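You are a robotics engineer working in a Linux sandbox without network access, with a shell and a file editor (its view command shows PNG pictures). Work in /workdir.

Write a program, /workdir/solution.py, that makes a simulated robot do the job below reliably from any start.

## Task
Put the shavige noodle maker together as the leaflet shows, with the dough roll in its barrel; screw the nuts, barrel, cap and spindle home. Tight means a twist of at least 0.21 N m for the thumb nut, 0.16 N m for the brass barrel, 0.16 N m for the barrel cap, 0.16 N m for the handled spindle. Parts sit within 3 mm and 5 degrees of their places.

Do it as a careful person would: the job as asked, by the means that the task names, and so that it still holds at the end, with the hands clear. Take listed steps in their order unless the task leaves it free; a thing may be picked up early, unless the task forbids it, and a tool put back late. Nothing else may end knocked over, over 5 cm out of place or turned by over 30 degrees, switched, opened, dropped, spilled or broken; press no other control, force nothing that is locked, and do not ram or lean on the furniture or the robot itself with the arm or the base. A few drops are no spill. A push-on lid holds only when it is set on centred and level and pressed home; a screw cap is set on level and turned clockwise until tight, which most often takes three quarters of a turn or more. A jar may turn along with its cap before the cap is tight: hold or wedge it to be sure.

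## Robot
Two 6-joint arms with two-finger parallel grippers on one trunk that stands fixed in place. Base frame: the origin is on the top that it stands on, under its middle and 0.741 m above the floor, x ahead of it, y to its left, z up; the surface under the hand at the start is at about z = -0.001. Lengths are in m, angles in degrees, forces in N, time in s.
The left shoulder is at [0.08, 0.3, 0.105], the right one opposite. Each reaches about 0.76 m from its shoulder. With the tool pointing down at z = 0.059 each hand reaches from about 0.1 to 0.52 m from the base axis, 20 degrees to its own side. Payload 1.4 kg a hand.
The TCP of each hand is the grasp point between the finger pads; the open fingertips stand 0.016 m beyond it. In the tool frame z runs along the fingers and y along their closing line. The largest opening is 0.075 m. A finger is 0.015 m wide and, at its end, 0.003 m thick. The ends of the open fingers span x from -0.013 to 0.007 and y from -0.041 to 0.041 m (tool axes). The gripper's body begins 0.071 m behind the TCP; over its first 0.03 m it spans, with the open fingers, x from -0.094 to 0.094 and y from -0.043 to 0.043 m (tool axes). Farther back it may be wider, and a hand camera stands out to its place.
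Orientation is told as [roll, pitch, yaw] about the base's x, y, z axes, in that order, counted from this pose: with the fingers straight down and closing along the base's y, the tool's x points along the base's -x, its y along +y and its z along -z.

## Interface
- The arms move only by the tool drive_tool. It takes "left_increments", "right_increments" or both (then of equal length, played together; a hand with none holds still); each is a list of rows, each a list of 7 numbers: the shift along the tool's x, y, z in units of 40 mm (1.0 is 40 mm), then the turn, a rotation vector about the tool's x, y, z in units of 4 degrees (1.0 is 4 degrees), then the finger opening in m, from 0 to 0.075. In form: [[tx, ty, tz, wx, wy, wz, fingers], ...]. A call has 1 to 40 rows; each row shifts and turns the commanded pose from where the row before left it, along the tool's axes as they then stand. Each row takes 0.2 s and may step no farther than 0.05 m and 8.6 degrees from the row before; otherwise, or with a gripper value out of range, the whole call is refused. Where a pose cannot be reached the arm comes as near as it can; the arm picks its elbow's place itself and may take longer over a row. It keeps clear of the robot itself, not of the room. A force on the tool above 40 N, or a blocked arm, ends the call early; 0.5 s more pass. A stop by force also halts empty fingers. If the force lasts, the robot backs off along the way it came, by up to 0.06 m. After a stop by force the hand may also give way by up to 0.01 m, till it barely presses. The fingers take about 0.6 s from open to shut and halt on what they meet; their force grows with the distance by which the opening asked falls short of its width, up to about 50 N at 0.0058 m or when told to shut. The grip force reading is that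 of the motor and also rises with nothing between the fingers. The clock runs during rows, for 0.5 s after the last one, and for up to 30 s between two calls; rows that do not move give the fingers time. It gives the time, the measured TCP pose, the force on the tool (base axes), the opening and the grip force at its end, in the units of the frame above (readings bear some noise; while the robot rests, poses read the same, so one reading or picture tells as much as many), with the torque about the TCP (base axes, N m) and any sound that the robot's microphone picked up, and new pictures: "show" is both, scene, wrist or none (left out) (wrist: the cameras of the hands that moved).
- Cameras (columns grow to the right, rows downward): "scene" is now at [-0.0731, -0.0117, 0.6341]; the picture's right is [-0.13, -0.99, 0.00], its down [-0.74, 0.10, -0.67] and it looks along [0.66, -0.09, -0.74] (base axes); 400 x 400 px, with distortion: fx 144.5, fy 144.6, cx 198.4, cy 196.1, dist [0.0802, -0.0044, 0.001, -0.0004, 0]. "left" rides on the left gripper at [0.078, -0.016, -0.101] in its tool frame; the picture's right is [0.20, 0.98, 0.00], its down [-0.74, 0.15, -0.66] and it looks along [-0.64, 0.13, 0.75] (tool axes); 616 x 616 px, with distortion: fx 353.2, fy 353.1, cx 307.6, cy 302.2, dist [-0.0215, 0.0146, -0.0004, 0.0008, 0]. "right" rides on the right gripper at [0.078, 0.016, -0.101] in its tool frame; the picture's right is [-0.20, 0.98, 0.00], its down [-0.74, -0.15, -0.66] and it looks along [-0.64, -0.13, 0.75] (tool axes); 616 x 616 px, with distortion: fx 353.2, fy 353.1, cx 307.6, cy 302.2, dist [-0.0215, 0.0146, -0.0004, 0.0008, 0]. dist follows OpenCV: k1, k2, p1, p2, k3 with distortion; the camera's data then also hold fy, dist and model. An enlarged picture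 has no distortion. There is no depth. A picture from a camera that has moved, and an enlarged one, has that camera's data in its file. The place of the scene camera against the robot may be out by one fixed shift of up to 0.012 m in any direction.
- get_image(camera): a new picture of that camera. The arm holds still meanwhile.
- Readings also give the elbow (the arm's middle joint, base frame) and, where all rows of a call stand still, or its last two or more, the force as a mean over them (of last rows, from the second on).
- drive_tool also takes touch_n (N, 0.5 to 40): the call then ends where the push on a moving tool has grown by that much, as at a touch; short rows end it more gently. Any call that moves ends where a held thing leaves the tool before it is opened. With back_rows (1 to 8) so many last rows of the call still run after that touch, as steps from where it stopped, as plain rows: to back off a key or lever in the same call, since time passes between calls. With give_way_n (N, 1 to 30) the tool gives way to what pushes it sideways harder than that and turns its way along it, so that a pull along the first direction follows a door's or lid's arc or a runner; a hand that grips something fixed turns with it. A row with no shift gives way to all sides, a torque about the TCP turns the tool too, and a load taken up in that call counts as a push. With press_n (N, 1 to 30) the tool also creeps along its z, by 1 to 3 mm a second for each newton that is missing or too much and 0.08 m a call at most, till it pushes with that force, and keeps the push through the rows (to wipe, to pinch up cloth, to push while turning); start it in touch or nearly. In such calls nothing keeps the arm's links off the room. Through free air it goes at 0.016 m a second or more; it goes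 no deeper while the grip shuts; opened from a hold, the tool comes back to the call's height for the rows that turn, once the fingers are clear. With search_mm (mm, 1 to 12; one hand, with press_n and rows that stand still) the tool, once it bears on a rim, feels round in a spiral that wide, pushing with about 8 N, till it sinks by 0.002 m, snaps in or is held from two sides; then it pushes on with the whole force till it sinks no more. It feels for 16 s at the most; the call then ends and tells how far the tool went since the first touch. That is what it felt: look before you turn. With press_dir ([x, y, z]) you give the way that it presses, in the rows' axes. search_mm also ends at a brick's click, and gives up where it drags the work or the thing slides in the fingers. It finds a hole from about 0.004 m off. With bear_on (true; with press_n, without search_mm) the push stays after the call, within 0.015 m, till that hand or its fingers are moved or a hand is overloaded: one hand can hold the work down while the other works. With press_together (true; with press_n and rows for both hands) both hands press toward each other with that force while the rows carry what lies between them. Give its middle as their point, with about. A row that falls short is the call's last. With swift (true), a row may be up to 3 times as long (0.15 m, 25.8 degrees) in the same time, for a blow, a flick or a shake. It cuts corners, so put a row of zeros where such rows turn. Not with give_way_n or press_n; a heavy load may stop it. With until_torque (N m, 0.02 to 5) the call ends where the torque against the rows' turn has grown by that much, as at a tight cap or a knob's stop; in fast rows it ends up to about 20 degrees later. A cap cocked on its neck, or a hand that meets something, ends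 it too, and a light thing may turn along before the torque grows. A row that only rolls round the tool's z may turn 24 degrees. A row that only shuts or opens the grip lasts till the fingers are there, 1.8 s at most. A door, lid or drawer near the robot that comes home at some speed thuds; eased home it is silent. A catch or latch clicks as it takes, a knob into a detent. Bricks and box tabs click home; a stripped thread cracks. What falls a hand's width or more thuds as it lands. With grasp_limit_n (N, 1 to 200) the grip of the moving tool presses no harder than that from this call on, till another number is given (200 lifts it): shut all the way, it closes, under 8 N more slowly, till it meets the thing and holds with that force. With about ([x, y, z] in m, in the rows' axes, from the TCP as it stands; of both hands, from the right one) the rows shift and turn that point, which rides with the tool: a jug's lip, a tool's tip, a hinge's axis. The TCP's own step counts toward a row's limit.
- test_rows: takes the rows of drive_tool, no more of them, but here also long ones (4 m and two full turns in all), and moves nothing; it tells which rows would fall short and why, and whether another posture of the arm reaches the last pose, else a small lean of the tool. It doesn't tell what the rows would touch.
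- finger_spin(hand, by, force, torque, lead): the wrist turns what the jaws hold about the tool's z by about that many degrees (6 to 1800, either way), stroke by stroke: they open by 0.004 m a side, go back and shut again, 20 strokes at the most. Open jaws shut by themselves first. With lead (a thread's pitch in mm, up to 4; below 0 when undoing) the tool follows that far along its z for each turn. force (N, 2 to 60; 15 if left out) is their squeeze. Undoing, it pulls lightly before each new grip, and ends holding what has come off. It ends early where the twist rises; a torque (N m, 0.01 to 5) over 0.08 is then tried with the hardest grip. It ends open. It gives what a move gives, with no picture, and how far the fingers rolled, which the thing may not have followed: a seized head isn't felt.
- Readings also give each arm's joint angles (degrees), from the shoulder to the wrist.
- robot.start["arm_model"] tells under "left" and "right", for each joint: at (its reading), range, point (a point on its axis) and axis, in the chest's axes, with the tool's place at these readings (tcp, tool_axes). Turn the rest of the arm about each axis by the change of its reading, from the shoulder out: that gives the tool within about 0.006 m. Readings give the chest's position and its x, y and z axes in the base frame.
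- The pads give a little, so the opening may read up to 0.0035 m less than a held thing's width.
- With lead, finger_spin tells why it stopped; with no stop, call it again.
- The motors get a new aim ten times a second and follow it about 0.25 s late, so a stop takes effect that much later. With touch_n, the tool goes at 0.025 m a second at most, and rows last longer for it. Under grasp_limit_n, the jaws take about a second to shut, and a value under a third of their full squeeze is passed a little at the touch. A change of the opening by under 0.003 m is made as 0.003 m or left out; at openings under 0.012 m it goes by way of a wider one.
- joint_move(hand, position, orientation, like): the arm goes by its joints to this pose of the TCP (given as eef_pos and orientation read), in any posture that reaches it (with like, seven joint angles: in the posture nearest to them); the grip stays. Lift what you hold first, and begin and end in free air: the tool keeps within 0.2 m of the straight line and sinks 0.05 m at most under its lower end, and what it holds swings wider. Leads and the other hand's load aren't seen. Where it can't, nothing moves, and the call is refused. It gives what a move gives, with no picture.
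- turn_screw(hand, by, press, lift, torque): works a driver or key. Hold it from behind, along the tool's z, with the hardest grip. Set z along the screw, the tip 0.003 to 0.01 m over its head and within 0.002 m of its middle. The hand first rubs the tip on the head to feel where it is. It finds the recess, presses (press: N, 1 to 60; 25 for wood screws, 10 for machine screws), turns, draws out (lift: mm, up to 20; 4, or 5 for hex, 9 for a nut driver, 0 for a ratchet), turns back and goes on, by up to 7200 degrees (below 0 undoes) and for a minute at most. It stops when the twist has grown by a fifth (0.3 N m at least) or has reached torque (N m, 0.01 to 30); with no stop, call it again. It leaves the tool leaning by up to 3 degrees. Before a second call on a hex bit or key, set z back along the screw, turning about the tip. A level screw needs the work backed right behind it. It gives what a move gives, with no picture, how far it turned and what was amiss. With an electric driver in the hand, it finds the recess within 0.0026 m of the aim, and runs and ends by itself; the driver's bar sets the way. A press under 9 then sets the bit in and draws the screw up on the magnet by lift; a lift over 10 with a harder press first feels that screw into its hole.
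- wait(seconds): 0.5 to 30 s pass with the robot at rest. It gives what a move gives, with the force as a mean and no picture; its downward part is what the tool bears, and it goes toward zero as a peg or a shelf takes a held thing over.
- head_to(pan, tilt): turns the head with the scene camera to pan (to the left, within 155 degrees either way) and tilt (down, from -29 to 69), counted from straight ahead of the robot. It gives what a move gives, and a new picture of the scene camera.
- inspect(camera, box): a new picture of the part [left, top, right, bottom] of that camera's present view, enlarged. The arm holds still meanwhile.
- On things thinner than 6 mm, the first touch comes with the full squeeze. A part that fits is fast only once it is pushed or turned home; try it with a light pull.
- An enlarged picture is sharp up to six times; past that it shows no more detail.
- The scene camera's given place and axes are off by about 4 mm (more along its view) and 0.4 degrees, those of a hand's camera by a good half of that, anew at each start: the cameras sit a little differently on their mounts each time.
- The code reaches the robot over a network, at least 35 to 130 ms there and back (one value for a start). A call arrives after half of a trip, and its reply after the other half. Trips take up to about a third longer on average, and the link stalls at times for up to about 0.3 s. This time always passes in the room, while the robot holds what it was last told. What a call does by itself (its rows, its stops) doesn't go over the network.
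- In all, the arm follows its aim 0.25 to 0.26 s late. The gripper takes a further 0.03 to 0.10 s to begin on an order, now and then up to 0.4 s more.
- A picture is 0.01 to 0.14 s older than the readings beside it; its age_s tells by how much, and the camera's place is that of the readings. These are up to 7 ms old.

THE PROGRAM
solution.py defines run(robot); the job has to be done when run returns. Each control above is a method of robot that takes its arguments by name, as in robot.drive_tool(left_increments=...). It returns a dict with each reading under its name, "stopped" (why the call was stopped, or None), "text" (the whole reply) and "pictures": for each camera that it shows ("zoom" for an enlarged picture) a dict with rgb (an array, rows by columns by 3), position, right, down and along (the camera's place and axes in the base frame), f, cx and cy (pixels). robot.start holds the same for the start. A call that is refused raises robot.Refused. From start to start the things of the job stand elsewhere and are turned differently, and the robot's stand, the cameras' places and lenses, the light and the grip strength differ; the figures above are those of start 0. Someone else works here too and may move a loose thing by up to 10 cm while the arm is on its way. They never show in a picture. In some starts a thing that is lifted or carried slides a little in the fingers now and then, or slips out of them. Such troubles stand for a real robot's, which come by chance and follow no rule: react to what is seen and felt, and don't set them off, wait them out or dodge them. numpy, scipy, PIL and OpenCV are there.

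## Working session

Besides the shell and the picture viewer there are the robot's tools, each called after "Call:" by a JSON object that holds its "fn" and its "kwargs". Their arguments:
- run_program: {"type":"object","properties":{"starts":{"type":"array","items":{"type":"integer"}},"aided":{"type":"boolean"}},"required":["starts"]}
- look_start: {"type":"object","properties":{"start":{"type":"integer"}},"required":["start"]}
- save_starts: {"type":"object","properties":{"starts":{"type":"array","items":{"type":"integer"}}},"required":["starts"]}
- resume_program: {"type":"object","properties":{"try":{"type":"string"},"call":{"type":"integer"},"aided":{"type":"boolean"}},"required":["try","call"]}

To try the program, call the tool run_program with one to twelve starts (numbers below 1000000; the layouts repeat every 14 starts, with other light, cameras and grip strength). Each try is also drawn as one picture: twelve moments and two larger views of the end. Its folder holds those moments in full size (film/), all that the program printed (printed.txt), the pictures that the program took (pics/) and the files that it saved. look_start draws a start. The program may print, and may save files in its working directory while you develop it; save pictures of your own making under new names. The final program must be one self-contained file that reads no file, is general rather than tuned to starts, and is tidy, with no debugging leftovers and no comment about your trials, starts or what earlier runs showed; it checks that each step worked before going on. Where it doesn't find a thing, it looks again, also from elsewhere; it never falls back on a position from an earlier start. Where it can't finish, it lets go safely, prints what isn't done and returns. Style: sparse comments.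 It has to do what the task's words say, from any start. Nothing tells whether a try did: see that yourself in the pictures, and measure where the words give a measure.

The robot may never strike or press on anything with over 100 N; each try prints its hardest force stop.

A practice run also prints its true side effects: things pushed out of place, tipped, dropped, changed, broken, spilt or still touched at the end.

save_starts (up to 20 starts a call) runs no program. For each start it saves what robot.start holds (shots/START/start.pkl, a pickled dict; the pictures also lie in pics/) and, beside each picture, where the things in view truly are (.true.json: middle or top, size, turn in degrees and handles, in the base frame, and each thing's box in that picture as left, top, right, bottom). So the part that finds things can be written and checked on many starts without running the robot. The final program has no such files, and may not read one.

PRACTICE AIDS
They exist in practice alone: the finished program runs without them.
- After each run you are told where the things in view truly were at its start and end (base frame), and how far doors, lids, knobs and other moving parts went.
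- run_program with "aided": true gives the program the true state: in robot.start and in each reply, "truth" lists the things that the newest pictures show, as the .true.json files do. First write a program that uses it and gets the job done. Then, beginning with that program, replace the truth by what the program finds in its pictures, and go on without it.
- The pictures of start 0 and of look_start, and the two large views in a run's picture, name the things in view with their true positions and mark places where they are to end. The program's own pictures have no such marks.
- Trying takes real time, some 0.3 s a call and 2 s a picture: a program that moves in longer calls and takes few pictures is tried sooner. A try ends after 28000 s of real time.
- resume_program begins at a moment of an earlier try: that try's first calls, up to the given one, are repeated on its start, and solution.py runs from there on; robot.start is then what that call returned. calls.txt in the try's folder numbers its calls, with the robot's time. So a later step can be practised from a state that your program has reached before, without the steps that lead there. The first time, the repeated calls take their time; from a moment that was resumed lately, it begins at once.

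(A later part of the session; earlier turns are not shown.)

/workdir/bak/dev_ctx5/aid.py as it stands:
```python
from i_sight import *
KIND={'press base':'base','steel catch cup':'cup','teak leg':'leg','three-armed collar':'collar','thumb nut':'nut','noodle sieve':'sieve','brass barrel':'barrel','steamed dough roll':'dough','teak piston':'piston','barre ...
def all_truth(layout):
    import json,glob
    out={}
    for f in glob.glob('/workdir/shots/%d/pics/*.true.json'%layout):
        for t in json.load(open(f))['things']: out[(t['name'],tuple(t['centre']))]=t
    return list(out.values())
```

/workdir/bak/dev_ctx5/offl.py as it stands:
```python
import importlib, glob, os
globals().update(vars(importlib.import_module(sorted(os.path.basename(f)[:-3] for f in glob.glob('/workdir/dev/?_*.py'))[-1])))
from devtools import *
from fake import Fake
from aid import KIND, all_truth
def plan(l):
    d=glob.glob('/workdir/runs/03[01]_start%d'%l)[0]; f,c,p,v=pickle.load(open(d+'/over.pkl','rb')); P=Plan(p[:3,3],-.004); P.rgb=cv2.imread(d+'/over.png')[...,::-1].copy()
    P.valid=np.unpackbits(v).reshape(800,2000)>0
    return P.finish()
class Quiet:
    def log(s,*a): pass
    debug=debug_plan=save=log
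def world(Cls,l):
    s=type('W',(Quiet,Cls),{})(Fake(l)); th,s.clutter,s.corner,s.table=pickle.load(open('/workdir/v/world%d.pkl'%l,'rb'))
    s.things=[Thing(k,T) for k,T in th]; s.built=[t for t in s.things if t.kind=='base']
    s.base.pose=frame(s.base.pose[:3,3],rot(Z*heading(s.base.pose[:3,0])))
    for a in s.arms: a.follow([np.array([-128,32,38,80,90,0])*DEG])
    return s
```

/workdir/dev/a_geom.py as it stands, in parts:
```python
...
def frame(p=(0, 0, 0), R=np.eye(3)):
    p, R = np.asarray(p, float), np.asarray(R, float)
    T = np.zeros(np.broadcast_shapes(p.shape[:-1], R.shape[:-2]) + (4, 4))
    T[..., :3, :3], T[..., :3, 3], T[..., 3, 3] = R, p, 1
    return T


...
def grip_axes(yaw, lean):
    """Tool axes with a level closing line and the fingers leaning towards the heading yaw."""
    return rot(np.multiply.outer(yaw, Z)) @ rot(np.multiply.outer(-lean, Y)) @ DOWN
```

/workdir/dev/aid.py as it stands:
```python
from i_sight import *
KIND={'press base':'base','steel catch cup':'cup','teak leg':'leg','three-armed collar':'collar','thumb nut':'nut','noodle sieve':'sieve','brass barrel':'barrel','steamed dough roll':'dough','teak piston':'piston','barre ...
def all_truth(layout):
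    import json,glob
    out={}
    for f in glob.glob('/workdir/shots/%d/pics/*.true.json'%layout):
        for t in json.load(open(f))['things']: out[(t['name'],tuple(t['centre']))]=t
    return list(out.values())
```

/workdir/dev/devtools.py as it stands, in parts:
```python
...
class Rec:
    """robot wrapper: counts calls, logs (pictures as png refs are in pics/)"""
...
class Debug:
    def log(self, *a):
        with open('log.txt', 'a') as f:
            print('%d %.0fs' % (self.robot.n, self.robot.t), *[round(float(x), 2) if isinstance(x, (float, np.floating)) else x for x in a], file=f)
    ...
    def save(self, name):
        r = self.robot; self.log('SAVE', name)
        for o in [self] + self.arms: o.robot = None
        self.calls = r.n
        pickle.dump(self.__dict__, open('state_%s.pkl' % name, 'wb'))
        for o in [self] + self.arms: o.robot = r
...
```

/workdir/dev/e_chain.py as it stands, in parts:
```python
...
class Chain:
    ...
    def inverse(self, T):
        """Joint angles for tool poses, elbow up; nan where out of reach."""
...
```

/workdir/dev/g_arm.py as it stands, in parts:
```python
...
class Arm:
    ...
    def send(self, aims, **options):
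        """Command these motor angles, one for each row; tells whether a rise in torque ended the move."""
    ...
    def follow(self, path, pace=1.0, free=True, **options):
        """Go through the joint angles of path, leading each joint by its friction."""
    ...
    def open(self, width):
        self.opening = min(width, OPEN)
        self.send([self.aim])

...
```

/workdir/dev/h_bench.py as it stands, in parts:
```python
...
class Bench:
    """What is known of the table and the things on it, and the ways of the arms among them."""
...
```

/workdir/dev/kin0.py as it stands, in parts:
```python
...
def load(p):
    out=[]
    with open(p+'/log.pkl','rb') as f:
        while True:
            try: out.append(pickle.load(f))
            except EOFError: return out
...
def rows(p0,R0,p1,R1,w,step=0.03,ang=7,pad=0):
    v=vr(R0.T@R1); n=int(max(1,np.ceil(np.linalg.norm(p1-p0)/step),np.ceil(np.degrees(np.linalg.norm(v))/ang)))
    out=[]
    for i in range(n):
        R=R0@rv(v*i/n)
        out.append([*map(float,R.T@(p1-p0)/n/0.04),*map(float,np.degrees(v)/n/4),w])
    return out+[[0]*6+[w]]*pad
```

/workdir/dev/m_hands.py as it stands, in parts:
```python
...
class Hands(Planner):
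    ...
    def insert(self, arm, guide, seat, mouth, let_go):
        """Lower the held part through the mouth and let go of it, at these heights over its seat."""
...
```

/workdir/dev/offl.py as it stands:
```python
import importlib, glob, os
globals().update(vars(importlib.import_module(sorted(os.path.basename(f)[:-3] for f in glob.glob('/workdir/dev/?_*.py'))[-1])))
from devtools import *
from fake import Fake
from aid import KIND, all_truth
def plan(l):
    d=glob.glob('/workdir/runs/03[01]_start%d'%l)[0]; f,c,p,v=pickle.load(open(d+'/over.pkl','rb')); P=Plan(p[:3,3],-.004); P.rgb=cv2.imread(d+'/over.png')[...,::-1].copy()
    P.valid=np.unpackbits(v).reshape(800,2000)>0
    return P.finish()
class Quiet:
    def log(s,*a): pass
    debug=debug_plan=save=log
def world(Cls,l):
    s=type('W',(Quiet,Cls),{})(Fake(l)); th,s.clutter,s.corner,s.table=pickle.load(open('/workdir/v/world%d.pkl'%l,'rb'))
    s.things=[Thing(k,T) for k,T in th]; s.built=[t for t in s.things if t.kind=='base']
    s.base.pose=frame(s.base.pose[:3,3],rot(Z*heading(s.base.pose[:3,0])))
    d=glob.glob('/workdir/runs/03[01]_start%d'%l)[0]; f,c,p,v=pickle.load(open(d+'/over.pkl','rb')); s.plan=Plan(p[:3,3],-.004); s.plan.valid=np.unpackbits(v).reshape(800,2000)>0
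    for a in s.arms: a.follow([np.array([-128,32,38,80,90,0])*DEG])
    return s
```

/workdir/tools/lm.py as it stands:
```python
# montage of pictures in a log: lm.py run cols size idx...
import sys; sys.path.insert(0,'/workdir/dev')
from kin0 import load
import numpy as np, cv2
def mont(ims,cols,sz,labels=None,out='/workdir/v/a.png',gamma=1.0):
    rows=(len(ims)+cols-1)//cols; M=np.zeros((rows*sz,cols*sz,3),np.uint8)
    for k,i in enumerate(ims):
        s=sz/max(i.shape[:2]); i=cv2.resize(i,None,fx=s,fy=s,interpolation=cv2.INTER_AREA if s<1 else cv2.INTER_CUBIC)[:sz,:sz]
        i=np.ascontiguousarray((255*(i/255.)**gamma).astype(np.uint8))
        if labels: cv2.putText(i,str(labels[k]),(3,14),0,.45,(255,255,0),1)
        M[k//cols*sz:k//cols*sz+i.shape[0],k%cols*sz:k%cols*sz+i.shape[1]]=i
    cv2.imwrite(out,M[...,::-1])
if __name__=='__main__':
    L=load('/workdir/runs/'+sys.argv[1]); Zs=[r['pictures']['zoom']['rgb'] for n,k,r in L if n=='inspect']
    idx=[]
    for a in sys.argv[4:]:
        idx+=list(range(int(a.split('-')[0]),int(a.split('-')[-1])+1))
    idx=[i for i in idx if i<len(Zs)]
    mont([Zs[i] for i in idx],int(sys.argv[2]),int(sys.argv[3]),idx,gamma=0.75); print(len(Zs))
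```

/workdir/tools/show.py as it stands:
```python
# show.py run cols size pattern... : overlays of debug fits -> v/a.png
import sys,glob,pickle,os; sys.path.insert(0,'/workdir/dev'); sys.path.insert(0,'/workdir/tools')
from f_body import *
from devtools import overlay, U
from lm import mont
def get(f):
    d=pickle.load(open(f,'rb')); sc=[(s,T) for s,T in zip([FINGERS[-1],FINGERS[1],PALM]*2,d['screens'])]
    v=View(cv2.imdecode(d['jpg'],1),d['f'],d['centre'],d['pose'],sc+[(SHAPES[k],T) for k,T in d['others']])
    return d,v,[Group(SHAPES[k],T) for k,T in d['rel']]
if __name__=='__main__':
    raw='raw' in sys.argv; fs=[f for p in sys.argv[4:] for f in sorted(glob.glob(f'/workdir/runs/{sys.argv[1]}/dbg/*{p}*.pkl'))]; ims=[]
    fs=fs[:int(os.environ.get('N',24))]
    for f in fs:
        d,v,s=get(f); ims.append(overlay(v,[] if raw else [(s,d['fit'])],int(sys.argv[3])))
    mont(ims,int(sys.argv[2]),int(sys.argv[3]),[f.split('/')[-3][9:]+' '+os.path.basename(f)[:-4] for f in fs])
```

Call:
{"fn": "run_program", "kwargs": {"starts": [0,2,7,10]}}

```text
start 0: the program ran to its end; ended at 274 s after 187 calls; force stops 0; side effects: sp collar is still touched; picture: runs/032_start0/film.png
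truly, at the start (base frame, m): steel catch cup middle [0.34, -0.192, 0.014], turned 87.0 degrees; teak leg middle [0.177, 0.008, 0.029], turned 170.0 degrees; teak leg middle [0.254, 0.278, 0.029], turned -34.0 degrees; teak leg middle [0.476, 0.079, 0.029], turned -93.0 degrees; three-armed collar middle [0.462, 0.184, 0.009], turned 80.0 degrees; noodle sieve middle [0.323, -0.452, 0.005], turned -163.0 degrees; steamed dough roll middle [0.482, -0.155, 0.019], turned 80.0 degrees; teak piston middle [0.398, -0.321, 0.011], turned 92.0 degrees; thumb nut middle [0.19, 0.081, 0.007], turned 49.0 degrees; thumb nut middle [0.323, 0.135, 0.007], turned 34.0 degrees; thumb nut middle [0.204, -0.104, 0.007], turned -110.0 degrees; brass barrel middle [0.5, -0.427, 0.026], turned -151.0 degrees; barrel cap middle [0.149, -0.191, 0.019], turned -68.0 degrees; handled spindle middle [0.192, -0.314, 0.009], turned -76.0 degrees; masoor dal cup middle [0.345, 0.345, 0.019], turned 87.0 degrees; window cup lid middle [0.425, 0.341, 0.009], turned 87.0 degrees
truly, at the end (base frame, m): steel catch cup middle [0.33, -0.049, 0.026], turned 67.0 degrees; teak leg middle [0.292, -0.104, 0.041], turned 142.0 degrees; teak leg middle [0.299, 0.009, 0.041], turned -98.0 degrees; teak leg middle [0.394, -0.053, 0.041], turned -109.0 degrees; three-armed collar middle [0.463, 0.184, 0.009], turned 81.0 degrees; noodle sieve middle [0.323, -0.452, 0.005], turned -163.0 degrees; steamed dough roll middle [0.482, -0.155, 0.019], turned 80.0 degrees; teak piston middle [0.398, -0.321, 0.011], turned 92.0 degrees; thumb nut middle [0.19, 0.081, 0.007], turned 49.0 degrees; thumb nut middle [0.323, 0.135, 0.007], turned 34.0 degrees; thumb nut middle [0.204, -0.104, 0.007], turned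 -110.0 degrees; brass barrel middle [0.5, -0.427, 0.026], turned -151.0 degrees; barrel cap middle [0.149, -0.191, 0.019], turned -68.0 degrees; handled spindle middle [0.192, -0.314, 0.009], turned -76.0 degrees; black cover knob middle [0.505, 0.337, 0.012], turned 87.0 degrees; window cup lid middle [0.425, 0.341, 0.009], turned 87.0 degrees
FAIL 5 Trouble('the fingers did not close on the collar')

start 2: the program ran to its end; ended at 740 s after 445 calls; force stops 0; side effects: sp barrel is still touched; picture: runs/032_start2/film.png
truly, at the start (base frame, m): steel catch cup middle [0.297, -0.411, 0.01], turned -12.0 degrees; teak leg middle [0.455, -0.182, 0.025], turned 80.0 degrees; teak leg middle [0.162, -0.125, 0.025], turned 62.0 degrees; teak leg middle [0.224, -0.122, 0.025], turned 27.0 degrees; three-armed collar middle [0.432, -0.017, 0.005], turned 174.0 degrees; noodle sieve middle [0.065, -0.455, 0.001], turned 86.0 degrees; steamed dough roll middle [0.21, -0.551, 0.013], turned -131.0 degrees; teak piston middle [0.205, -0.461, 0.008], turned -39.0 degrees; thumb nut middle [0.223, 0.063, 0.003], turned 135.0 degrees; thumb nut middle [0.178, -0.204, 0.003], turned -64.0 degrees; thumb nut middle [0.116, -0.193, 0.003], turned -155.0 degrees; brass barrel middle [0.329, -0.124, 0.023], turned -176.0 degrees; barrel cap middle [0.343, -0.671, 0.016], turned -145.0 degrees; handled spindle middle [0.505, -0.64, 0.005], turned 174.0 degrees; chilli powder cup middle [0.431, 0.285, 0.015], turned 84.0 degrees; cardamom cup middle [0.351, 0.293, 0.015], turned 84.0 degrees
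truly, at the end (base frame, m): steel catch cup middle [0.299, -0.259, 0.022], turned 4.0 degrees; teak leg middle [0.26, -0.313, 0.037], turned 55.0 degrees; teak leg middle [0.365, -0.267, 0.037], turned 14.0 degrees; teak leg middle [0.272, -0.199, 0.037], turned 11.0 degrees; three-armed collar middle [0.288, -0.274, 0.077], turned 144.0 degrees; thumb nut middle [0.272, -0.199, 0.083], turned 82.0 degrees; thumb nut middle [0.26, -0.313, 0.083], turned -168.0 degrees; thumb nut middle [0.364, -0.266, 0.083], turned 174.0 degrees; brass barrel middle [0.295, -0.259, 0.13], turned -115.0 degrees; handled spindle middle [0.505, -0.64, 0.005], turned 174.0 degrees; press base middle [0.298, -0.26, 0.043], turned -96.0 degrees; blue saucer middle [0.406, -0.432, -0.003], turned 84.0 degrees; leaflet middle [0.592, -0.301, 0.128], turned -96.0 degrees; spindle holder middle [0.424, -0.549, 0.013], turned 84.0 degrees; masoor dal cup middle [0.334, 0.134, 0.015], turned 84.0 degrees; urad dal cup middle [0.255, 0.142, 0.015], turned 84.0 degrees
FAIL 10 Trouble('the barrel will not line up')

start 7: the program ran to its end; ended at 317 s after 201 calls; force stops 0; side effects: none; picture: runs/032_start7/film.png
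truly, at the start (base frame, m): steel catch cup middle [0.142, -0.109, 0.009], turned 3.0 degrees; teak leg middle [0.161, 0.021, 0.024], turned 36.0 degrees; teak leg middle [0.234, 0.156, 0.024], turned -38.0 degrees; teak leg middle [0.202, -0.123, 0.024], turned 86.0 degrees; three-armed collar middle [0.389, 0.185, 0.004], turned -48.0 degrees; noodle sieve middle [0.376, -0.274, 0.0], turned 32.0 degrees; steamed dough roll middle [0.482, -0.058, 0.012], turned 60.0 degrees; thumb nut middle [0.198, 0.098, 0.002], turned -78.0 degrees; thumb nut middle [0.134, 0.246, 0.002], turned -115.0 degrees; thumb nut middle [0.056, 0.124, 0.002], turned 172.0 degrees; brass barrel middle [0.286, -0.172, 0.032], turned 86.0 degrees; barrel cap middle [0.274, -0.257, 0.015], turned -161.0 degrees; handled spindle middle [0.497, -0.364, 0.004], turned -87.0 degrees; window cup lid middle [0.404, 0.362, 0.004], turned 91.0 degrees; masoor dal cup middle [0.324, 0.361, 0.014], turned 91.0 degrees; spindle holder middle [0.506, -0.308, 0.012], turned 104.0 degrees
truly, at the end (base frame, m): steel catch cup middle [0.332, -0.033, 0.021], turned -111.0 degrees; teak leg middle [0.299, 0.023, 0.036], turned -49.0 degrees; teak leg middle [0.301, -0.091, 0.036], turned 83.0 degrees; three-armed collar middle [0.35, -0.034, 0.076], turned -90.0 degrees; noodle sieve middle [0.376, -0.274, 0.0], turned 32.0 degrees; steamed dough roll middle [0.482, -0.058, 0.012], turned 60.0 degrees; teak piston middle [0.166, -0.381, 0.007], turned -169.0 degrees; thumb nut middle [0.113, 0.128, 0.002], turned 172.0 degrees; brass barrel middle [0.286, -0.172, 0.032], turned 86.0 degrees; barrel cap middle [0.274, -0.257, 0.015], turned -161.0 degrees; handled spindle middle [0.497, -0.364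, 0.004], turned -87.0 degrees; press base middle [0.333, -0.034, 0.042], turned -89.0 degrees; masoor dal cup middle [0.324, 0.361, 0.014], turned 91.0 degrees; tiffin tin middle [0.059, -0.675, 0.018], turned 91.0 degrees; tiffin tin middle [0.057, -0.525, 0.018], turned 91.0 degrees; turmeric cup middle [0.323, 0.441, 0.014], turned 91.0 degrees
FAIL 6 Trouble('the nut is not where it was')

start 10: the program ran to its end; ended at 872 s after 526 calls; force stops 0; side effects: sp piston is still touched; picture: runs/032_start10/film.png
truly, at the start (base frame, m): steel catch cup middle [0.058, -0.578, 0.013], turned -86.0 degrees; teak leg middle [0.243, -0.066, 0.028], turned 138.0 degrees; teak leg middle [0.42, -0.02, 0.028], turned -164.0 degrees; teak leg middle [0.222, -0.191, 0.028], turned 34.0 degrees; three-armed collar middle [0.424, -0.134, 0.008], turned -13.0 degrees; noodle sieve middle [0.211, -0.526, 0.004], turned 36.0 degrees; steamed dough roll middle [0.446, -0.312, 0.016], turned -173.0 degrees; teak piston middle [0.16, -0.649, 0.011], turned -163.0 degrees; thumb nut middle [0.251, -0.015, 0.006], turned 111.0 degrees; thumb nut middle [0.168, -0.1, 0.006], turned -85.0 degrees; thumb nut middle [0.155, -0.446, 0.006], turned -122.0 degrees; brass barrel middle [0.321, -0.475, 0.036], turned 100.0 degrees; barrel cap middle [0.291, -0.581, 0.019], turned 82.0 degrees; handled spindle middle [0.405, -0.646, 0.037], turned -2.0 degrees; chilli powder cup middle [0.411, 0.215, 0.018], turned 88.0 degrees; round spice tin middle [0.341, 0.372, 0.031], turned -92.0 degrees
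truly, at the end (base frame, m): steel catch cup middle [0.321, -0.338, 0.025], turned 9.0 degrees; teak leg middle [0.288, -0.394, 0.04], turned 64.0 degrees; teak leg middle [0.388, -0.339, 0.04], turned 137.0 degrees; teak leg middle [0.291, -0.279, 0.04], turned 23.0 degrees; three-armed collar middle [0.339, -0.338, 0.08], turned -91.0 degrees; steamed dough roll middle [0.323, -0.337, 0.116], turned 126.0 degrees; teak piston middle [0.321, -0.338, 0.166], turned -93.0 degrees; thumb nut middle [0.388, -0.339, 0.086], turned 11.0 degrees; thumb nut middle [0.287, -0.394, 0.086], turned 175.0 degrees; thumb nut middle [0.29, -0.28, 0.086], turned -48.0 degrees; brass barrel middle [0.322, -0.338, 0.116], turned 119.0 degrees; barrel cap middle [0.291, -0.581, 0.019], turned 82.0 degrees; handled spindle middle [0.405, -0.646, 0.037], turned -2.0 degrees; press base middle [0.322, -0.338, 0.046], turned -92.0 degrees; blue saucer middle [0.443, -0.501, 0.0], turned 88.0 degrees; leaflet middle [0.629, -0.294, 0.131], turned -89.0 degrees
FAIL 12 Trouble('the piston will not line up')
```

```bash
cd /workdir; for r in 032_start0 032_start7; do echo == $r; grep -v "^  *File\|^    \|^Trace" runs/$r/log.txt | tail -12 | cut -c1-150; done; for r in 032_start2 032_start10; do echo == $r; tac runs/$r/log.txt | sed '/STEP/q' | tac | head -32 | cut -c1-150; tail -1 runs/$r/log.txt; done; grep -h offsets runs/032*/log.txt
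```

```text
== 032_start0
179 264s STEP 4 collar
179 264s move collar goal 0 lean 15.0 49.0 cost 0.84 0.28 1.2 0.0
181 268s    check collar score 0.75 seen 0.94 [ 0.02  0.93  0.49  0.28 -0.26  0.2 ]
183 270s    check collar score 0.73 seen 0.91 [-0.26 -0.22  0.49  0.08 -0.09 -0.13]
183 270s miss [ 0.77 -0.64 -2.5   0.49 -0.04 -0.11]
184 271s miss [ 0.22 -0.36  2.02  0.46 -0.33 -0.31]
185 272s miss [ 0.04 -0.31  2.01  0.47 -0.29 -0.31]
187 274s shut 58.5 40.1
187 274s Traceback (most recent call last):
a_geom.Trouble: the fingers did not close on the collar

187 274s 251.6 35.86
== 032_start7
196 308s lowered [-0.01  0.42 -0.62 -0.25 -0.11 -0.1 ] [ 4.4 -6.4  1.5]
199 311s    target base score 0.89 seen 0.34 [-0.64  0.01 -0.62  0.12  0.09  0.03]
199 311s    gauge collar score 0.73 seen 0.80 [ 0.25 -0.2   0.42 -0.42  0.04 -0.43]
199 311s off seat collar [0.05 0.31 0.42] 0.42
199 311s SAVE 5
199 311s STEP 5 nut
199 311s move nut goal 0 lean 7.5 27.0 cost 0.44 0.23 0.56 0.0
201 317s    check nut score 0.05 seen 1.00 [11.58  9.09  1.28 -0.07 -0.1  -0.  ]
201 317s Traceback (most recent call last):
a_geom.Trouble: the nut is not where it was

201 317s 296.27 42.98
== 032_start2
    e.log('STEP',k,st[0]); e.step(*st); e.save(str(k+1))
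                           ~~~~~~^^^^^
  File "/workdir/dev/o_job.py", line 67, in step
    self.insert(arm, guide, self.base.pose @ place, mouth, let_go)
    ~~~~~~~~~~~^^^^^^^^^^^^^^^^^^^^^^^^^^^^^^^^^^^^^^^^^^^^^^^^^^^
  File "/workdir/dev/m_hands.py", line 146, in insert
    self.align(arm, guide, shifted(seat, Z * (mouth + 0.003)))
    ~~~~~~~~~~^^^^^^^^^^^^^^^^^^^^^^^^^^^^^^^^^^^^^^^^^^^^^^^^
  File "/workdir/dev/m_hands.py", line 120, in align
    raise Trouble("the %s will not line up" % arm.load.kind)
a_geom.Trouble: the barrel will not line up

445 740s 1060.85 54.07
445 740s 1060.85 54.07
== 032_start10
    e.log('STEP',k,st[0]); e.step(*st); e.save(str(k+1))
                           ~~~~~~^^^^^
  File "/workdir/dev/o_job.py", line 67, in step
    self.insert(arm, guide, self.base.pose @ place, mouth, let_go)
    ~~~~~~~~~~~^^^^^^^^^^^^^^^^^^^^^^^^^^^^^^^^^^^^^^^^^^^^^^^^^^^
  File "/workdir/dev/m_hands.py", line 146, in insert
    self.align(arm, guide, shifted(seat, Z * (mouth + 0.003)))
    ~~~~~~~~~~^^^^^^^^^^^^^^^^^^^^^^^^^^^^^^^^^^^^^^^^^^^^^^^^
  File "/workdir/dev/m_hands.py", line 120, in align
    raise Trouble("the %s will not line up" % arm.load.kind)
a_geom.Trouble: the piston will not line up

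526 872s 1279.04 57.94
526 872s 1279.04 57.94
61 102s left offsets [-0.   -0.06 -0.31 -0.41 -0.7  -2.02] mount [ 0.78  1.24 -1.39]
83 144s right offsets [ 0.    0.39  0.27 -1.7  -1.1   3.  ] mount [-0.55 -2.28  2.2 ]
55 94s left offsets [ 0.   -0.31  0.1  -3.06  1.29  0.96] mount [-1.47  1.39  2.31]
78 141s right offsets [ 0.    0.01  0.67  2.06  1.2  -1.25] mount [ 1.64 -2.25 -1.38]
53 91s left offsets [-0.   -0.66 -0.12 -0.57 -1.22  2.1 ] mount [-0.12 -0.71 -0.59]
75 136s right offsets [ 0.   -0.13  0.1  -0.34  0.54 -0.74] mount [ 4.11 -0.94 -1.53]
58 95s left offsets [ 0.   -0.08  0.33  0.76 -0.72  1.89] mount [-2.9   0.23  3.83]
86 149s right offsets [-0.   -0.03  0.52 -5.27  0.36 -2.28] mount [ 0.59 -0.08  2.25]
```

```bash
cd /workdir && cat > tools/last.sh <<'E'
#!/bin/bash
# last.sh run [n] : log of the last step
grep -v "^  *File\|^    \|Traceback\|^$" /workdir/runs/$1/log.txt | tac | sed '/s STEP/q' | tac | head -${2:-30} | cut -c1-130
E
chmod +x tools/last.sh; tools/last.sh 032_start2 26; tools/last.sh 032_start10 26; python tools/show.py 032_start0 3 400 0181 0183; cp v/a.png v/b.png;  python tools/show.py '032_start[21]*' 4 400 0419_ 0445_ 0500_ 0526_
```

```text
407 708s STEP 9 barrel
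407 708s move barrel goal 1 lean -67.5 49.0 cost 1.11 0.1 6.62 0.0
409 712s    check barrel score 0.78 seen 1.00 [-5.82 -6.6  -1.23  0.02  0.   -0.57]
411 714s    check barrel score 0.72 seen 1.00 [-0.03 -0.25  0.4  -0.    0.05 -0.06]
411 714s miss [-0.49 -0.58 -1.85 -0.2   0.01 -0.09]
412 715s miss [-0.41 -0.26 -1.21 -0.01 -0.07 -0.29]
413 716s shut 48.8 33.9
416 724s    held barrel score 0.76 seen 0.93 [-0.88 -1.03 -0.49 -0.31  0.5  -0.02]
416 724s    target collar score 0.61 seen 0.12 [-1.34  2.24  0.48  0.01  0.06 -0.11]
418 725s    held barrel score 0.78 seen 0.92 [ 0.02 -0.01 -0.   -0.03 -0.02  0.  ]
418 725s    target collar score 0.65 seen 0.21 [-0.27 -1.39  0.14  0.01 -0.03  0.17]
418 725s align [ 0.25  2.28  6.19  2.92  0.14 -0.  ]
420 726s    held barrel score 0.78 seen 0.93 [-0.03  0.04 -0.03  0.04  0.03 -0.  ]
420 726s    target collar score 0.64 seen 0.20 [ 0.17 -0.04 -0.43 -0.06  0.01 -0.06]
420 726s align [ 1.47  1.46  5.17  2.49 -0.32 -0.  ]
422 728s    held barrel score 0.77 seen 0.93 [-0.01 -0.02  0.02  0.    0.01 -0.  ]
422 728s    target collar score 0.65 seen 0.19 [-0.28  0.12 -0.09  0.04  0.02  0.08]
422 728s align [ 1.99  1.09  4.93  2.34 -0.61 -0.  ]
424 728s    held barrel score 0.78 seen 0.93 [-0.01 -0.    0.01  0.01  0.01 -0.  ]
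424 728s    target collar score 0.67 seen 0.18 [ 0.28 -0.16 -0.1  -0.1   0.1  -0.07]
424 728s align [ 2.54  0.77  4.69  2.1  -0.65 -0.  ]
426 730s    held barrel score 0.77 seen 0.93 [ 0.01  0.01 -0.01 -0.01 -0.    0.  ]
426 730s    target collar score 0.64 seen 0.18 [-0.13  0.15 -0.17  0.05 -0.02  0.01]
426 730s align [ 2.57  0.75  4.56  2.12 -0.72 -0.  ]
428 731s    held barrel score 0.79 seen 0.93 [ 0.01  0.01 -0.01 -0.   -0.02  0.  ]
428 731s    target collar score 0.66 seen 0.19 [ 0.1  -0.12  0.28  0.05 -0.05 -0.04]
486 839s STEP 11 piston
486 839s move piston goal 1 lean 22.5 14.0 cost 0.74 0.35 2.11 0.0
488 844s    check piston score 0.83 seen 1.00 [-6.32 -7.1   0.83  0.07  0.57  0.  ]
490 846s    check piston score 0.73 seen 0.97 [ 0.15  0.36 -0.47  0.11 -0.01 -0.  ]
490 846s miss [-2.03  3.6  -3.14  0.43  0.29  0.04]
491 847s miss [-1.08  2.43 -2.3   0.22  0.02  0.12]
492 848s miss [-0.91  2.36 -2.21  0.2   0.   -0.14]
494 850s shut 12.8 16.1
497 855s    held piston score 0.77 seen 0.92 [-0.23 -0.13 -0.73  0.07 -0.35  0.  ]
497 855s    target barrel score 0.76 seen 0.68 [ 0.16 -0.16 -0.61  0.   -0.26 -0.  ]
499 857s    held piston score 0.73 seen 0.91 [-0.24  0.09  0.16  0.06  0.17  0.  ]
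499 857s    target barrel score 0.72 seen 0.75 [ 0.02 -0.71  0.49 -0.08  0.29 -0.  ]
499 857s align [ 3.69 -1.64 -1.01 -0.34  0.11  0.  ]
501 858s    held piston score 0.75 seen 0.91 [-0.06  0.03  0.04 -0.01  0.04  0.  ]
501 858s    target barrel score 0.78 seen 0.64 [ 0.24  0.32 -0.22  0.05 -0.15  0.  ]
501 858s align [ 2.6  -0.45  1.42 -0.03 -0.78  0.  ]
503 859s    held piston score 0.73 seen 0.91 [ 0.    0.   -0.   -0.01  0.    0.  ]
503 859s    target barrel score 0.74 seen 0.76 [-0.14  0.06  0.09  0.03  0.24  0.  ]
503 859s align [ 2.44 -0.46  2.26 -0.02 -0.73 -0.  ]
505 860s    held piston score 0.73 seen 0.91 [ 0.01 -0.02 -0.02  0.01  0.   -0.  ]
505 860s    target barrel score 0.75 seen 0.76 [-0.06  0.04 -0.01  0.01  0.02  0.  ]
505 860s align [ 2.41 -0.46  2.28 -0.02 -0.72 -0.  ]
507 861s    held piston score 0.73 seen 0.91 [ 0.02 -0.01 -0.01 -0.02 -0.02  0.  ]
507 861s    target barrel score 0.73 seen 0.76 [ 0.   -0.01  0.02 -0.01 -0.01  0.  ]
507 861s align [ 2.37 -0.43  2.31 -0.01 -0.71 -0.  ]
509 862s    held piston score 0.74 seen 0.91 [-0.   -0.    0.01 -0.02  0.01  0.  ]
```

View /workdir/v/a.png

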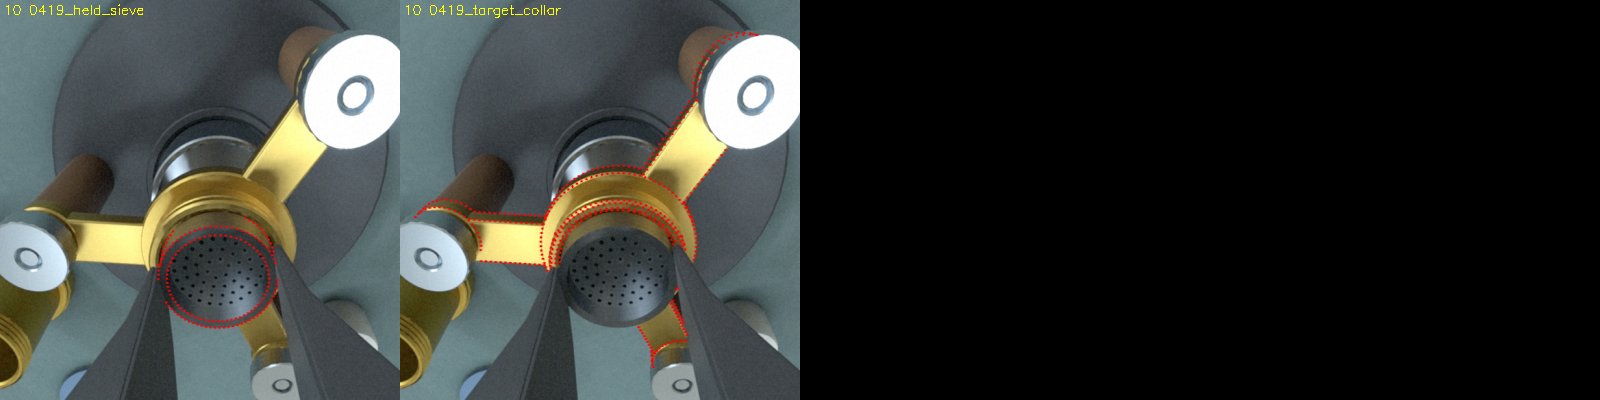

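```bash
cd /workdir && cat > /tmp/a.py <<'E'
import sys; sys.path.insert(0,'/workdir/dev')
from offl import *
for r in ('032_start10','032_start2'):
  for k in range(12):
    try: d=pickle.load(open('/workdir/runs/%s/state_%d.pkl'%(r,k),'rb'))
    except: continue
    a=d['arms'][1]; print(r,k,a.bias/DEG,np.sqrt(a.doubt)/DEG,(a.aim-a.motors)/DEG)
E
python /tmp/a.py; sed -n '495,503p' runs/032_start10/calls.txt | cut -c1-250; grep -v "held\|target" runs/032_start10/log.txt | sed -n '/STEP 7/,/STEP 11/p' | cut -c1-140
```

```text
032_start10 0 [-0.07  0.13 -0.16  0.1  -0.15 -0.11] [0.08 0.08 0.08 0.08 0.08 0.08] [ 0.31 -0.53  0.61 -0.82  0.5   0.61]
032_start10 1 [-0.14 -0.07 -0.46  0.4  -0.14 -0.13] [0.34 0.16 0.16 0.16 0.44 0.34] [-0.06 -0.64 -0.81  0.84 -0.09 -0.03]
032_start10 2 [-0.09 -0.17 -0.41  0.41 -0.23  0.2 ] [0.34 0.16 0.16 0.16 0.33 0.34] [-0.15 -0.82 -0.69  0.97 -0.2   0.19]
032_start10 3 [ 0.11  0.   -0.5   0.24 -0.06  0.28] [0.34 0.16 0.16 0.16 0.34 0.34] [ 0.19 -0.58 -0.87  0.76  0.    0.4 ]
032_start10 4 [ 0.02 -0.38 -0.38  0.42 -0.04  0.33] [0.34 0.16 0.16 0.16 0.34 0.34] [-0.11 -0.89 -0.6   0.75 -0.1   0.16]
032_start10 5 [ 0.04 -0.69 -0.59  0.35 -0.35  0.06] [0.34 0.33 0.16 0.16 0.34 0.34] [ 0.07 -0.14 -0.76  0.83 -0.34  0.07]
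032_start10 6 [ 0.    0.   -0.71  0.49  0.    0.  ] [1.   1.   0.18 0.18 1.   1.  ] [ 0.23 -0.28 -0.93  0.92 -0.04  0.29]
032_start10 7 [ 0.    0.   -0.62  0.66  0.    0.  ] [1.   1.   0.18 0.18 1.   1.  ] [ 0.05 -0.08 -0.96  1.15 -0.02  0.34]
032_start10 8 [ 0.    0.   -0.62  0.24  0.    0.  ] [1.   1.   0.18 0.18 1.   1.  ] [-0.05  0.85 -0.97  0.64 -0.01  0.34]
032_start10 9 [-0.2   0.02 -0.5   0.16 -0.01  0.31] [0.34 0.32 0.16 0.16 0.35 0.33] [-0.08  0.39 -1.    0.73 -0.02  0.43]
032_start10 10 [ 0.    0.22 -0.38  0.    0.    0.  ] [1.   0.18 0.18 1.   1.   1.  ] [-0.11 -0.41 -0.62  0.62  0.1   0.39]
032_start10 11 [ 0.29  0.04 -0.52  0.25  0.12  0.83] [0.34 0.16 0.16 0.16 0.34 0.34] [-0.01  0.56 -0.88  0.71  0.01  0.7 ]
032_start2 0 [-0.26  0.25 -0.23 -0.03 -0.1  -0.3 ] [0.08 0.08 0.08 0.08 0.08 0.08] [-0.27  0.4   0.14  0.54 -0.46 -0.75]
032_start2 1 [-0.16 -0.09 -0.36 -0.14  0.19 -0.25] [0.34 0.16 0.16 0.16 0.34 0.34] [-0.31 -0.57 -0.86  0.39  0.14 -0.25]
032_start2 2 [-0.27  0.13 -0.41 -0.1   0.15 -0.11] [0.34 0.16 0.16 0.16 0.46 0.34] [-0.4  -0.35 -0.88  0.37 -0.01 -0.19]
032_start2 3 [-0.24 -0.19 -0.01 -0.36 -0.03 -0.27] [0.34 0.16 0.16 0.16 0.34 0.33] [-0.4  -0.64 -0.52  0.09 -0.1  -0.33]
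032_start2 4 [-0.11  0.24 -0.42 -0.2  -0.24 -0.27] [0.34 0.16 0.16 0.16 0.34 0.34] [-0.24 -0.13 -1.01  0.28 -0.24 -0.3 ]
032_start2 5 [-0.83 -0.53 -0.17 -0.4  -0.37 -0.81] [0.34 0.34 0.16 0.16 0.34 0.34] [-0.56  0.25 -0.45  0.1  -0.34 -0.68]
032_start2 6 [ 0.    0.   -0.12  0.04  0.    0.  ] [1.   1.   0.18 0.18 1.   1.  ] [-0.26 -0.18 -0.7   0.66 -0.21  0.24]
032_start2 7 [ 0.    0.   -0.67  0.21  0.    0.  ] [1.   1.   0.18 0.18 1.   1.  ] [ 0.24 -0.21 -1.28  0.83 -0.04  0.42]
032_start2 8 [ 0.    0.   -0.83  0.48  0.    0.  ] [1.   1.   0.18 0.18 1.   1.  ] [-0.04  0.24 -1.35  1.08 -0.16 -0.02]
032_start2 9 [ 0.21  0.2  -0.49  0.19  0.31  0.25] [0.34 0.16 0.16 0.16 0.34 0.33] [ 0.14  0.84 -1.08  0.74  0.22  0.2 ]
495 851.8 s drive_tool
496 855.3 s drive_tool
497 855.4 s inspect
498 856.7 s drive_tool
499 856.9 s inspect
500 857.8 s drive_tool
501 857.9 s inspect
502 859.0 s drive_tool
503 859.1 s inspect
320 565s STEP 7 nut
320 565s move nut goal 1 lean 7.5 27.0 cost 0.5 0.23 0.32 0.0
322 569s    check nut score 0.77 seen 1.00 [-4.74 -6.06  0.33  0.26  0.42 -0.  ]
324 571s    check nut score 0.83 seen 1.00 [ 0.11 -0.62 -0.35  0.05  0.01 -0.  ]
324 571s miss [ 1.46 -1.69 -1.68  0.22 -0.12 -0.27]
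325 572s miss [ 0.47  0.29  0.39  1.01  0.23 -0.21]
326 574s shut 26.6 20.8
331 580s align [ 1.47 -1.   -6.21 -0.04  1.21 -0.  ]
333 581s align [-2.86  0.86  1.75 -0.22 -0.68  0.  ]
335 582s align [-1.33 -0.39  0.92 -0.07 -0.35  0.  ]
337 583s align [-0.36  0.23  0.75 -0.05 -1.35  0.  ]
339 585s enter [-0.6   0.72  2.76 -0.46 -3.21  0.01] [-7.5  0.4 -2.5]
340 586s lowered [-0.38  0.4  -0.41 -0.2  -0.78  0.  ] [ 5.3 -0.4  2.2]
343 589s    gauge nut score 0.75 seen 1.00 [ 0.02  0.19  0.42  0.68 -0.08  0.  ]
343 589s off seat nut [-0.02  0.19  7.92] 0.69
343 589s wind nut right 0.0 -127.43 112.57
349 602s stroke 1920.23 26.9 [ 0.79  1.69 11.16] [ 1.  -1.7  0.8] [-0.21 -0.21  0.12]
353 614s stroke 1680.45 26.2 [ 0.77  0.02 11.29] [ 8.5 -1.5  2.3] [ 0.06  0.4  -0.03]
357 626s stroke 1441.27 26.9 [ 1.78  2.01 11.87] [ 6.7 -1.7  2.9] [0.   0.01 0.13]
361 638s stroke 1201.99 26.9 [ 1.27  0.89 11.98] [ 6.4 -0.9  1.9] [-0.01  0.02  0.08]
365 648s stroke 962.61 26.2 [ 1.18  1.05 11.55] [7.4 0.2 0.2] [-0.08  0.04  0.13]
369 660s stroke 723.45 26.9 [ 0.27  0.29 11.4 ] [ 5.  -1.   1.2] [-0.15  0.03  0.09]
373 672s stroke 484.15 26.9 [ 0.54  0.67 12.19] [ 3.3 -1.5  1. ] [-0.13 -0.03  0.09]
377 683s stroke 244.85 26.2 [ 1.21  1.56 11.66] [ 3.9 -0.8  1.4] [-0.01  0.23  0.1 ]
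381 694s stroke 45.22 26.9 [ 1.18 -0.09 11.7 ] [ 8.  -1.5  2.2] [0.04 0.33 0.07]
388 708s strain nut 0.52 46.02
388 708s stroke -21.33 25.6 [ 1.37  0.86 10.96] [-1.4 -0.5  0.2] [0.12 0.23 0.52]
391 710s    gauge nut score 0.68 seen 1.00 [-0.14  0.16 -0.55  0.5   1.   -0.01]
391 710s off seat nut [-0.16  0.3  -0.18] 1.5
391 710s SAVE 8
391 710s STEP 8 sieve
391 710s move sieve goal 1 lean -0.0 41.0 cost 0.14 0.69 1.55 0.0
393 716s    check sieve score 0.79 seen 1.00 [-5.62 -7.13  1.07 -0.16  0.38 -0.  ]
395 718s    check sieve score 0.61 seen 1.00 [-0.54  0.09 -0.57  0.01  0.03 -0.  ]
395 718s miss [-1.25  4.34 -4.75  0.65  0.18 -0.14]
396 719s miss [-0.77  2.74 -1.71  0.55  0.2   0.08]
397 720s miss [-0.03  0.54  1.   -0.57 -0.3   0.06]
398 722s shut 40.3 15.8
403 728s align [ 2.46  1.98 -2.26  0.07 -0.2   0.  ]
405 729s align [ 1.44 -0.    2.12  0.13 -1.06  0.  ]
407 731s align [-2.02  0.63  1.41  0.23  0.28  0.  ]
409 732s align [-0.88  0.34  0.24  0.22  0.02  0.  ]
411 734s align [ 1.19  0.37 -0.2   0.22 -0.57  0.  ]
413 735s align [ 0.94  0.06 -0.03  0.31 -0.41  0.  ]
415 736s align [-0.11  0.25 -0.73  0.38 -0.17  0.  ]
417 738s enter [-0.44  0.2   2.28  1.03  2.26  0.  ] [-5.8  0.2 -0.7]
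419 739s enter [-0.37  0.13  2.88  0.67 -0.38  0.  ] [-4.4  0.3  1.9]
420 740s lowered [-0.86  0.35 -1.35  0.07  0.07  0.  ] [ 7.4 -0.4  3.8]
423 742s    gauge sieve score 0.76 seen 1.00 [ 0.2  -0.13  1.37  0.    0.27  0.  ]
423 742s off seat sieve [ 0.22 -0.09  1.37] 0.27
423 742s SAVE 9
423 742s STEP 9 barrel
423 742s move barrel goal 1 lean 15.0 49.0 cost 0.37 0.05 0.33 0.0
425 746s    check barrel score 0.76 seen 1.00 [-6.25 -6.72 -0.24 -0.02  0.25  0.  ]
427 748s    check barrel score 0.73 seen 1.00 [-0.18  0.13  0.69 -0.14  0.01  0.  ]
427 748s miss [-1.6   1.91 -3.48 -0.06  0.14  0.09]
428 750s miss [-0.6   0.51 -0.9  -0.27  0.15  0.04]
429 751s shut 48.6 37.4
434 757s align [ 1.16 -0.63 -1.92  0.08 -0.25  0.  ]
436 758s align [-0.08  0.05 -1.65  0.26 -0.06  0.  ]
438 759s enter [ 0.24 -0.22  5.46  0.12 -2.24 -0.  ] [ 0.3  0.1 -2.3]
439 760s lowered [-0.37  0.25 -0.04  0.12 -0.09  0.  ] [5.4 0.8 0.4]
442 763s    gauge barrel score 0.79 seen 1.00 [ 0.17  0.14  0.53  0.1   0.04 -0.  ]
442 763s off seat barrel [0.14 0.17 6.53] 0.11
442 763s wind barrel right 0.0 -128.72 111.28
448 777s stroke 481.04 48.3 [-0.84  1.15 39.01] [ 2.2 -1.8  1.2] [-0.18 -0.36 -0.05]
452 790s stroke 241.38 48.6 [-0.94  0.26 38.89] [ 5.5 -3.   3.8] [0.13 0.32 0.12]
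456 802s stroke 45.84 49.0 [-0.61 -0.19 38.05] [2.6 0.  1.8] [ 0.1  -0.36  0.11]
462 814s strain barrel 0.73 61.98
462 814s stroke -3.46 48.0 [ 0.5   1.29 37.01] [-4.1  0.  -0.7] [ 0.04 -0.42  0.73]
465 817s    gauge barrel score 0.79 seen 0.97 [-0.6   0.16  0.04 -0.11 -0.13 -0.  ]
465 817s off seat barrel [-0.49  0.21  0.56] 0.08
465 817s SAVE 10
465 817s STEP 10 dough
465 817s move dough goal 1 lean 15.0 38.0 cost 0.91 0.21 4.0 0.0
467 821s    check dough score 0.65 seen 0.77 [-3.14 -6.43 -2.59  0.02 -0.52  0.  ]
469 822s    check dough score 0.46 seen 0.73 [-0.84 -0.1   0.88 -0.34  0.6   0.  ]
469 822s miss [-0.72  0.21 -2.24  0.09  0.13 -0.06]
470 824s miss [-0.04  0.09  0.52  0.04 -0.34  0.1 ]
471 826s shut 33.3 6.2
476 832s align [ 0.93  0.07 -1.47  0.01 -0.11  0.  ]
478 833s align [ 0.86 -0.12 -1.38 -0.02 -0.33  0.  ]
480 834s align [-0.41  0.06 -0.35 -0.03 -0.38  0.  ]
482 835s enter [-0.79 -0.03  4.53 -0.25 -2.17 -0.  ] [ 0.5 -0.2  2.6]
483 837s lowered [-2.26  0.62 -0.93  0.15  0.58  0.  ] [ 5.4 -0.3  3.8]
486 839s    gauge dough score 0.90 seen 0.37 [-1.42  0.3  -1.42 -0.14  6.34  0.  ]
486 839s off seat dough [-1.45  0.02 -1.42] 6.34
486 839s SAVE 11
486 839s STEP 11 piston
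```

View /workdir/v/b.png

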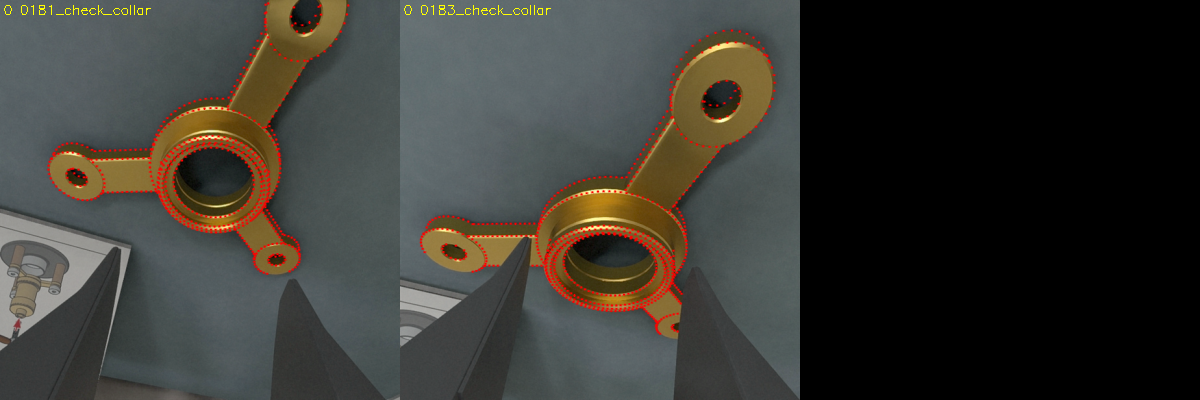

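```bash
cd /workdir && cp solution.py tools/sol_dev.py && cat > solution.py <<'E'
import sys, traceback; sys.path.insert(0,'/workdir/dev')
from o_job import *
from devtools import *
def run(robot):
    e=Bench(Rec(robot)); a=e.arms[1]; out=[]
    for p,yaw,lean in (((.3,-.3,.2),0,25),((.45,-.25,.2),40,35),((.25,-.1,.16),0,10),((.4,-.45,.22),-80,60),((.302,-.301,.203),0,25)):
        a.follow([a.chain.inverse(frame(p,grip_axes(yaw*DEG,lean*DEG)))]); rows=[np.r_[a.aim,a.motors]]
        for s in [1]*9+[-1]*13+[1]*11:
            a.send([a.aim+s*.25*DEG]); rows.append(np.r_[a.aim,a.motors])
        out.append(rows)
    np.save('steps.npy',np.array(out)/DEG)
E
```

```text
(no output)
```

Call:
{"fn": "run_program", "kwargs": {"starts": [10,2], "aided": true}}

```text
start 10: the program ran to its end; ended at 156 s after 170 calls; force stops 0; side effects: none; picture: runs/033_start10/film.png
truly, at the start (base frame, m): steel catch cup middle [0.058, -0.578, 0.013], turned -86.0 degrees; teak leg middle [0.243, -0.066, 0.028], turned 138.0 degrees; teak leg middle [0.42, -0.02, 0.028], turned -164.0 degrees; teak leg middle [0.222, -0.191, 0.028], turned 34.0 degrees; three-armed collar middle [0.424, -0.134, 0.008], turned -13.0 degrees; noodle sieve middle [0.211, -0.526, 0.004], turned 36.0 degrees; steamed dough roll middle [0.446, -0.312, 0.016], turned -173.0 degrees; teak piston middle [0.16, -0.649, 0.011], turned -163.0 degrees; thumb nut middle [0.251, -0.015, 0.006], turned 111.0 degrees; thumb nut middle [0.168, -0.1, 0.006], turned -85.0 degrees; thumb nut middle [0.155, -0.446, 0.006], turned -122.0 degrees; brass barrel middle [0.321, -0.475, 0.036], turned 100.0 degrees; barrel cap middle [0.291, -0.581, 0.019], turned 82.0 degrees; handled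 spindle middle [0.405, -0.646, 0.037], turned -2.0 degrees; chilli powder cup middle [0.411, 0.215, 0.018], turned 88.0 degrees; round spice tin middle [0.341, 0.372, 0.031], turned -92.0 degrees
truly, at the end (base frame, m): steel catch cup middle [0.058, -0.578, 0.013], turned -86.0 degrees; teak leg middle [0.243, -0.066, 0.028], turned 138.0 degrees; teak leg middle [0.42, -0.02, 0.028], turned -164.0 degrees; teak leg middle [0.222, -0.191, 0.028], turned 34.0 degrees; three-armed collar middle [0.424, -0.134, 0.008], turned -13.0 degrees; steamed dough roll middle [0.446, -0.312, 0.016], turned -173.0 degrees; thumb nut middle [0.251, -0.015, 0.006], turned 111.0 degrees; thumb nut middle [0.168, -0.1, 0.006], turned -85.0 degrees; brass barrel middle [0.321, -0.475, 0.036], turned 100.0 degrees; barrel cap middle [0.291, -0.581, 0.019], turned 82.0 degrees; handled spindle middle [0.405, -0.646, 0.037], turned -2.0 degrees; chilli powder cup middle [0.411, 0.215, 0.018], turned 88.0 degrees; round spice tin middle [0.341, 0.372, 0.031], turned -92.0 degrees; cardamom cup middle [0.331, 0.218, 0.018], turned 88.0 degrees; window cup lid middle [0.491, 0.213, 0.008], turned 88.0 degrees; mustard seed cup middle [0.251, 0.22, 0.018], turned 88.0 degrees

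start 2: the program ran to its end; ended at 147 s after 170 calls; force stops 0; side effects: none; picture: runs/033_start2/film.png
truly, at the start (base frame, m): steel catch cup middle [0.297, -0.411, 0.01], turned -12.0 degrees; teak leg middle [0.455, -0.182, 0.025], turned 80.0 degrees; teak leg middle [0.162, -0.125, 0.025], turned 62.0 degrees; teak leg middle [0.224, -0.122, 0.025], turned 27.0 degrees; three-armed collar middle [0.432, -0.017, 0.005], turned 174.0 degrees; noodle sieve middle [0.065, -0.455, 0.001], turned 86.0 degrees; steamed dough roll middle [0.21, -0.551, 0.013], turned -131.0 degrees; teak piston middle [0.205, -0.461, 0.008], turned -39.0 degrees; thumb nut middle [0.223, 0.063, 0.003], turned 135.0 degrees; thumb nut middle [0.178, -0.204, 0.003], turned -64.0 degrees; thumb nut middle [0.116, -0.193, 0.003], turned -155.0 degrees; brass barrel middle [0.329, -0.124, 0.023], turned -176.0 degrees; barrel cap middle [0.343, -0.671, 0.016], turned -145.0 degrees; handled spindle middle [0.505, -0.64, 0.005], turned 174.0 degrees; chilli powder cup middle [0.431, 0.285, 0.015], turned 84.0 degrees; cardamom cup middle [0.351, 0.293, 0.015], turned 84.0 degrees
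truly, at the end (base frame, m): steel catch cup middle [0.297, -0.411, 0.01], turned -12.0 degrees; teak leg middle [0.455, -0.182, 0.025], turned 80.0 degrees; teak leg middle [0.162, -0.125, 0.025], turned 62.0 degrees; teak leg middle [0.224, -0.122, 0.025], turned 27.0 degrees; three-armed collar middle [0.432, -0.017, 0.005], turned 174.0 degrees; noodle sieve middle [0.065, -0.455, 0.001], turned 86.0 degrees; steamed dough roll middle [0.21, -0.551, 0.013], turned -131.0 degrees; teak piston middle [0.205, -0.461, 0.008], turned -39.0 degrees; thumb nut middle [0.223, 0.063, 0.003], turned 135.0 degrees; thumb nut middle [0.178, -0.204, 0.003], turned -64.0 degrees; thumb nut middle [0.116, -0.193, 0.003], turned -155.0 degrees; brass barrel middle [0.329, -0.124, 0.023], turned -176.0 degrees; barrel cap middle [0.343, -0.671, 0.016], turned -145.0 degrees; handled spindle middle [0.505, -0.64, 0.005], turned 174.0 degrees; chilli powder cup middle [0.431, 0.285, 0.015], turned 84.0 degrees; cardamom cup middle [0.351, 0.293, 0.015], turned 84.0 degrees
```

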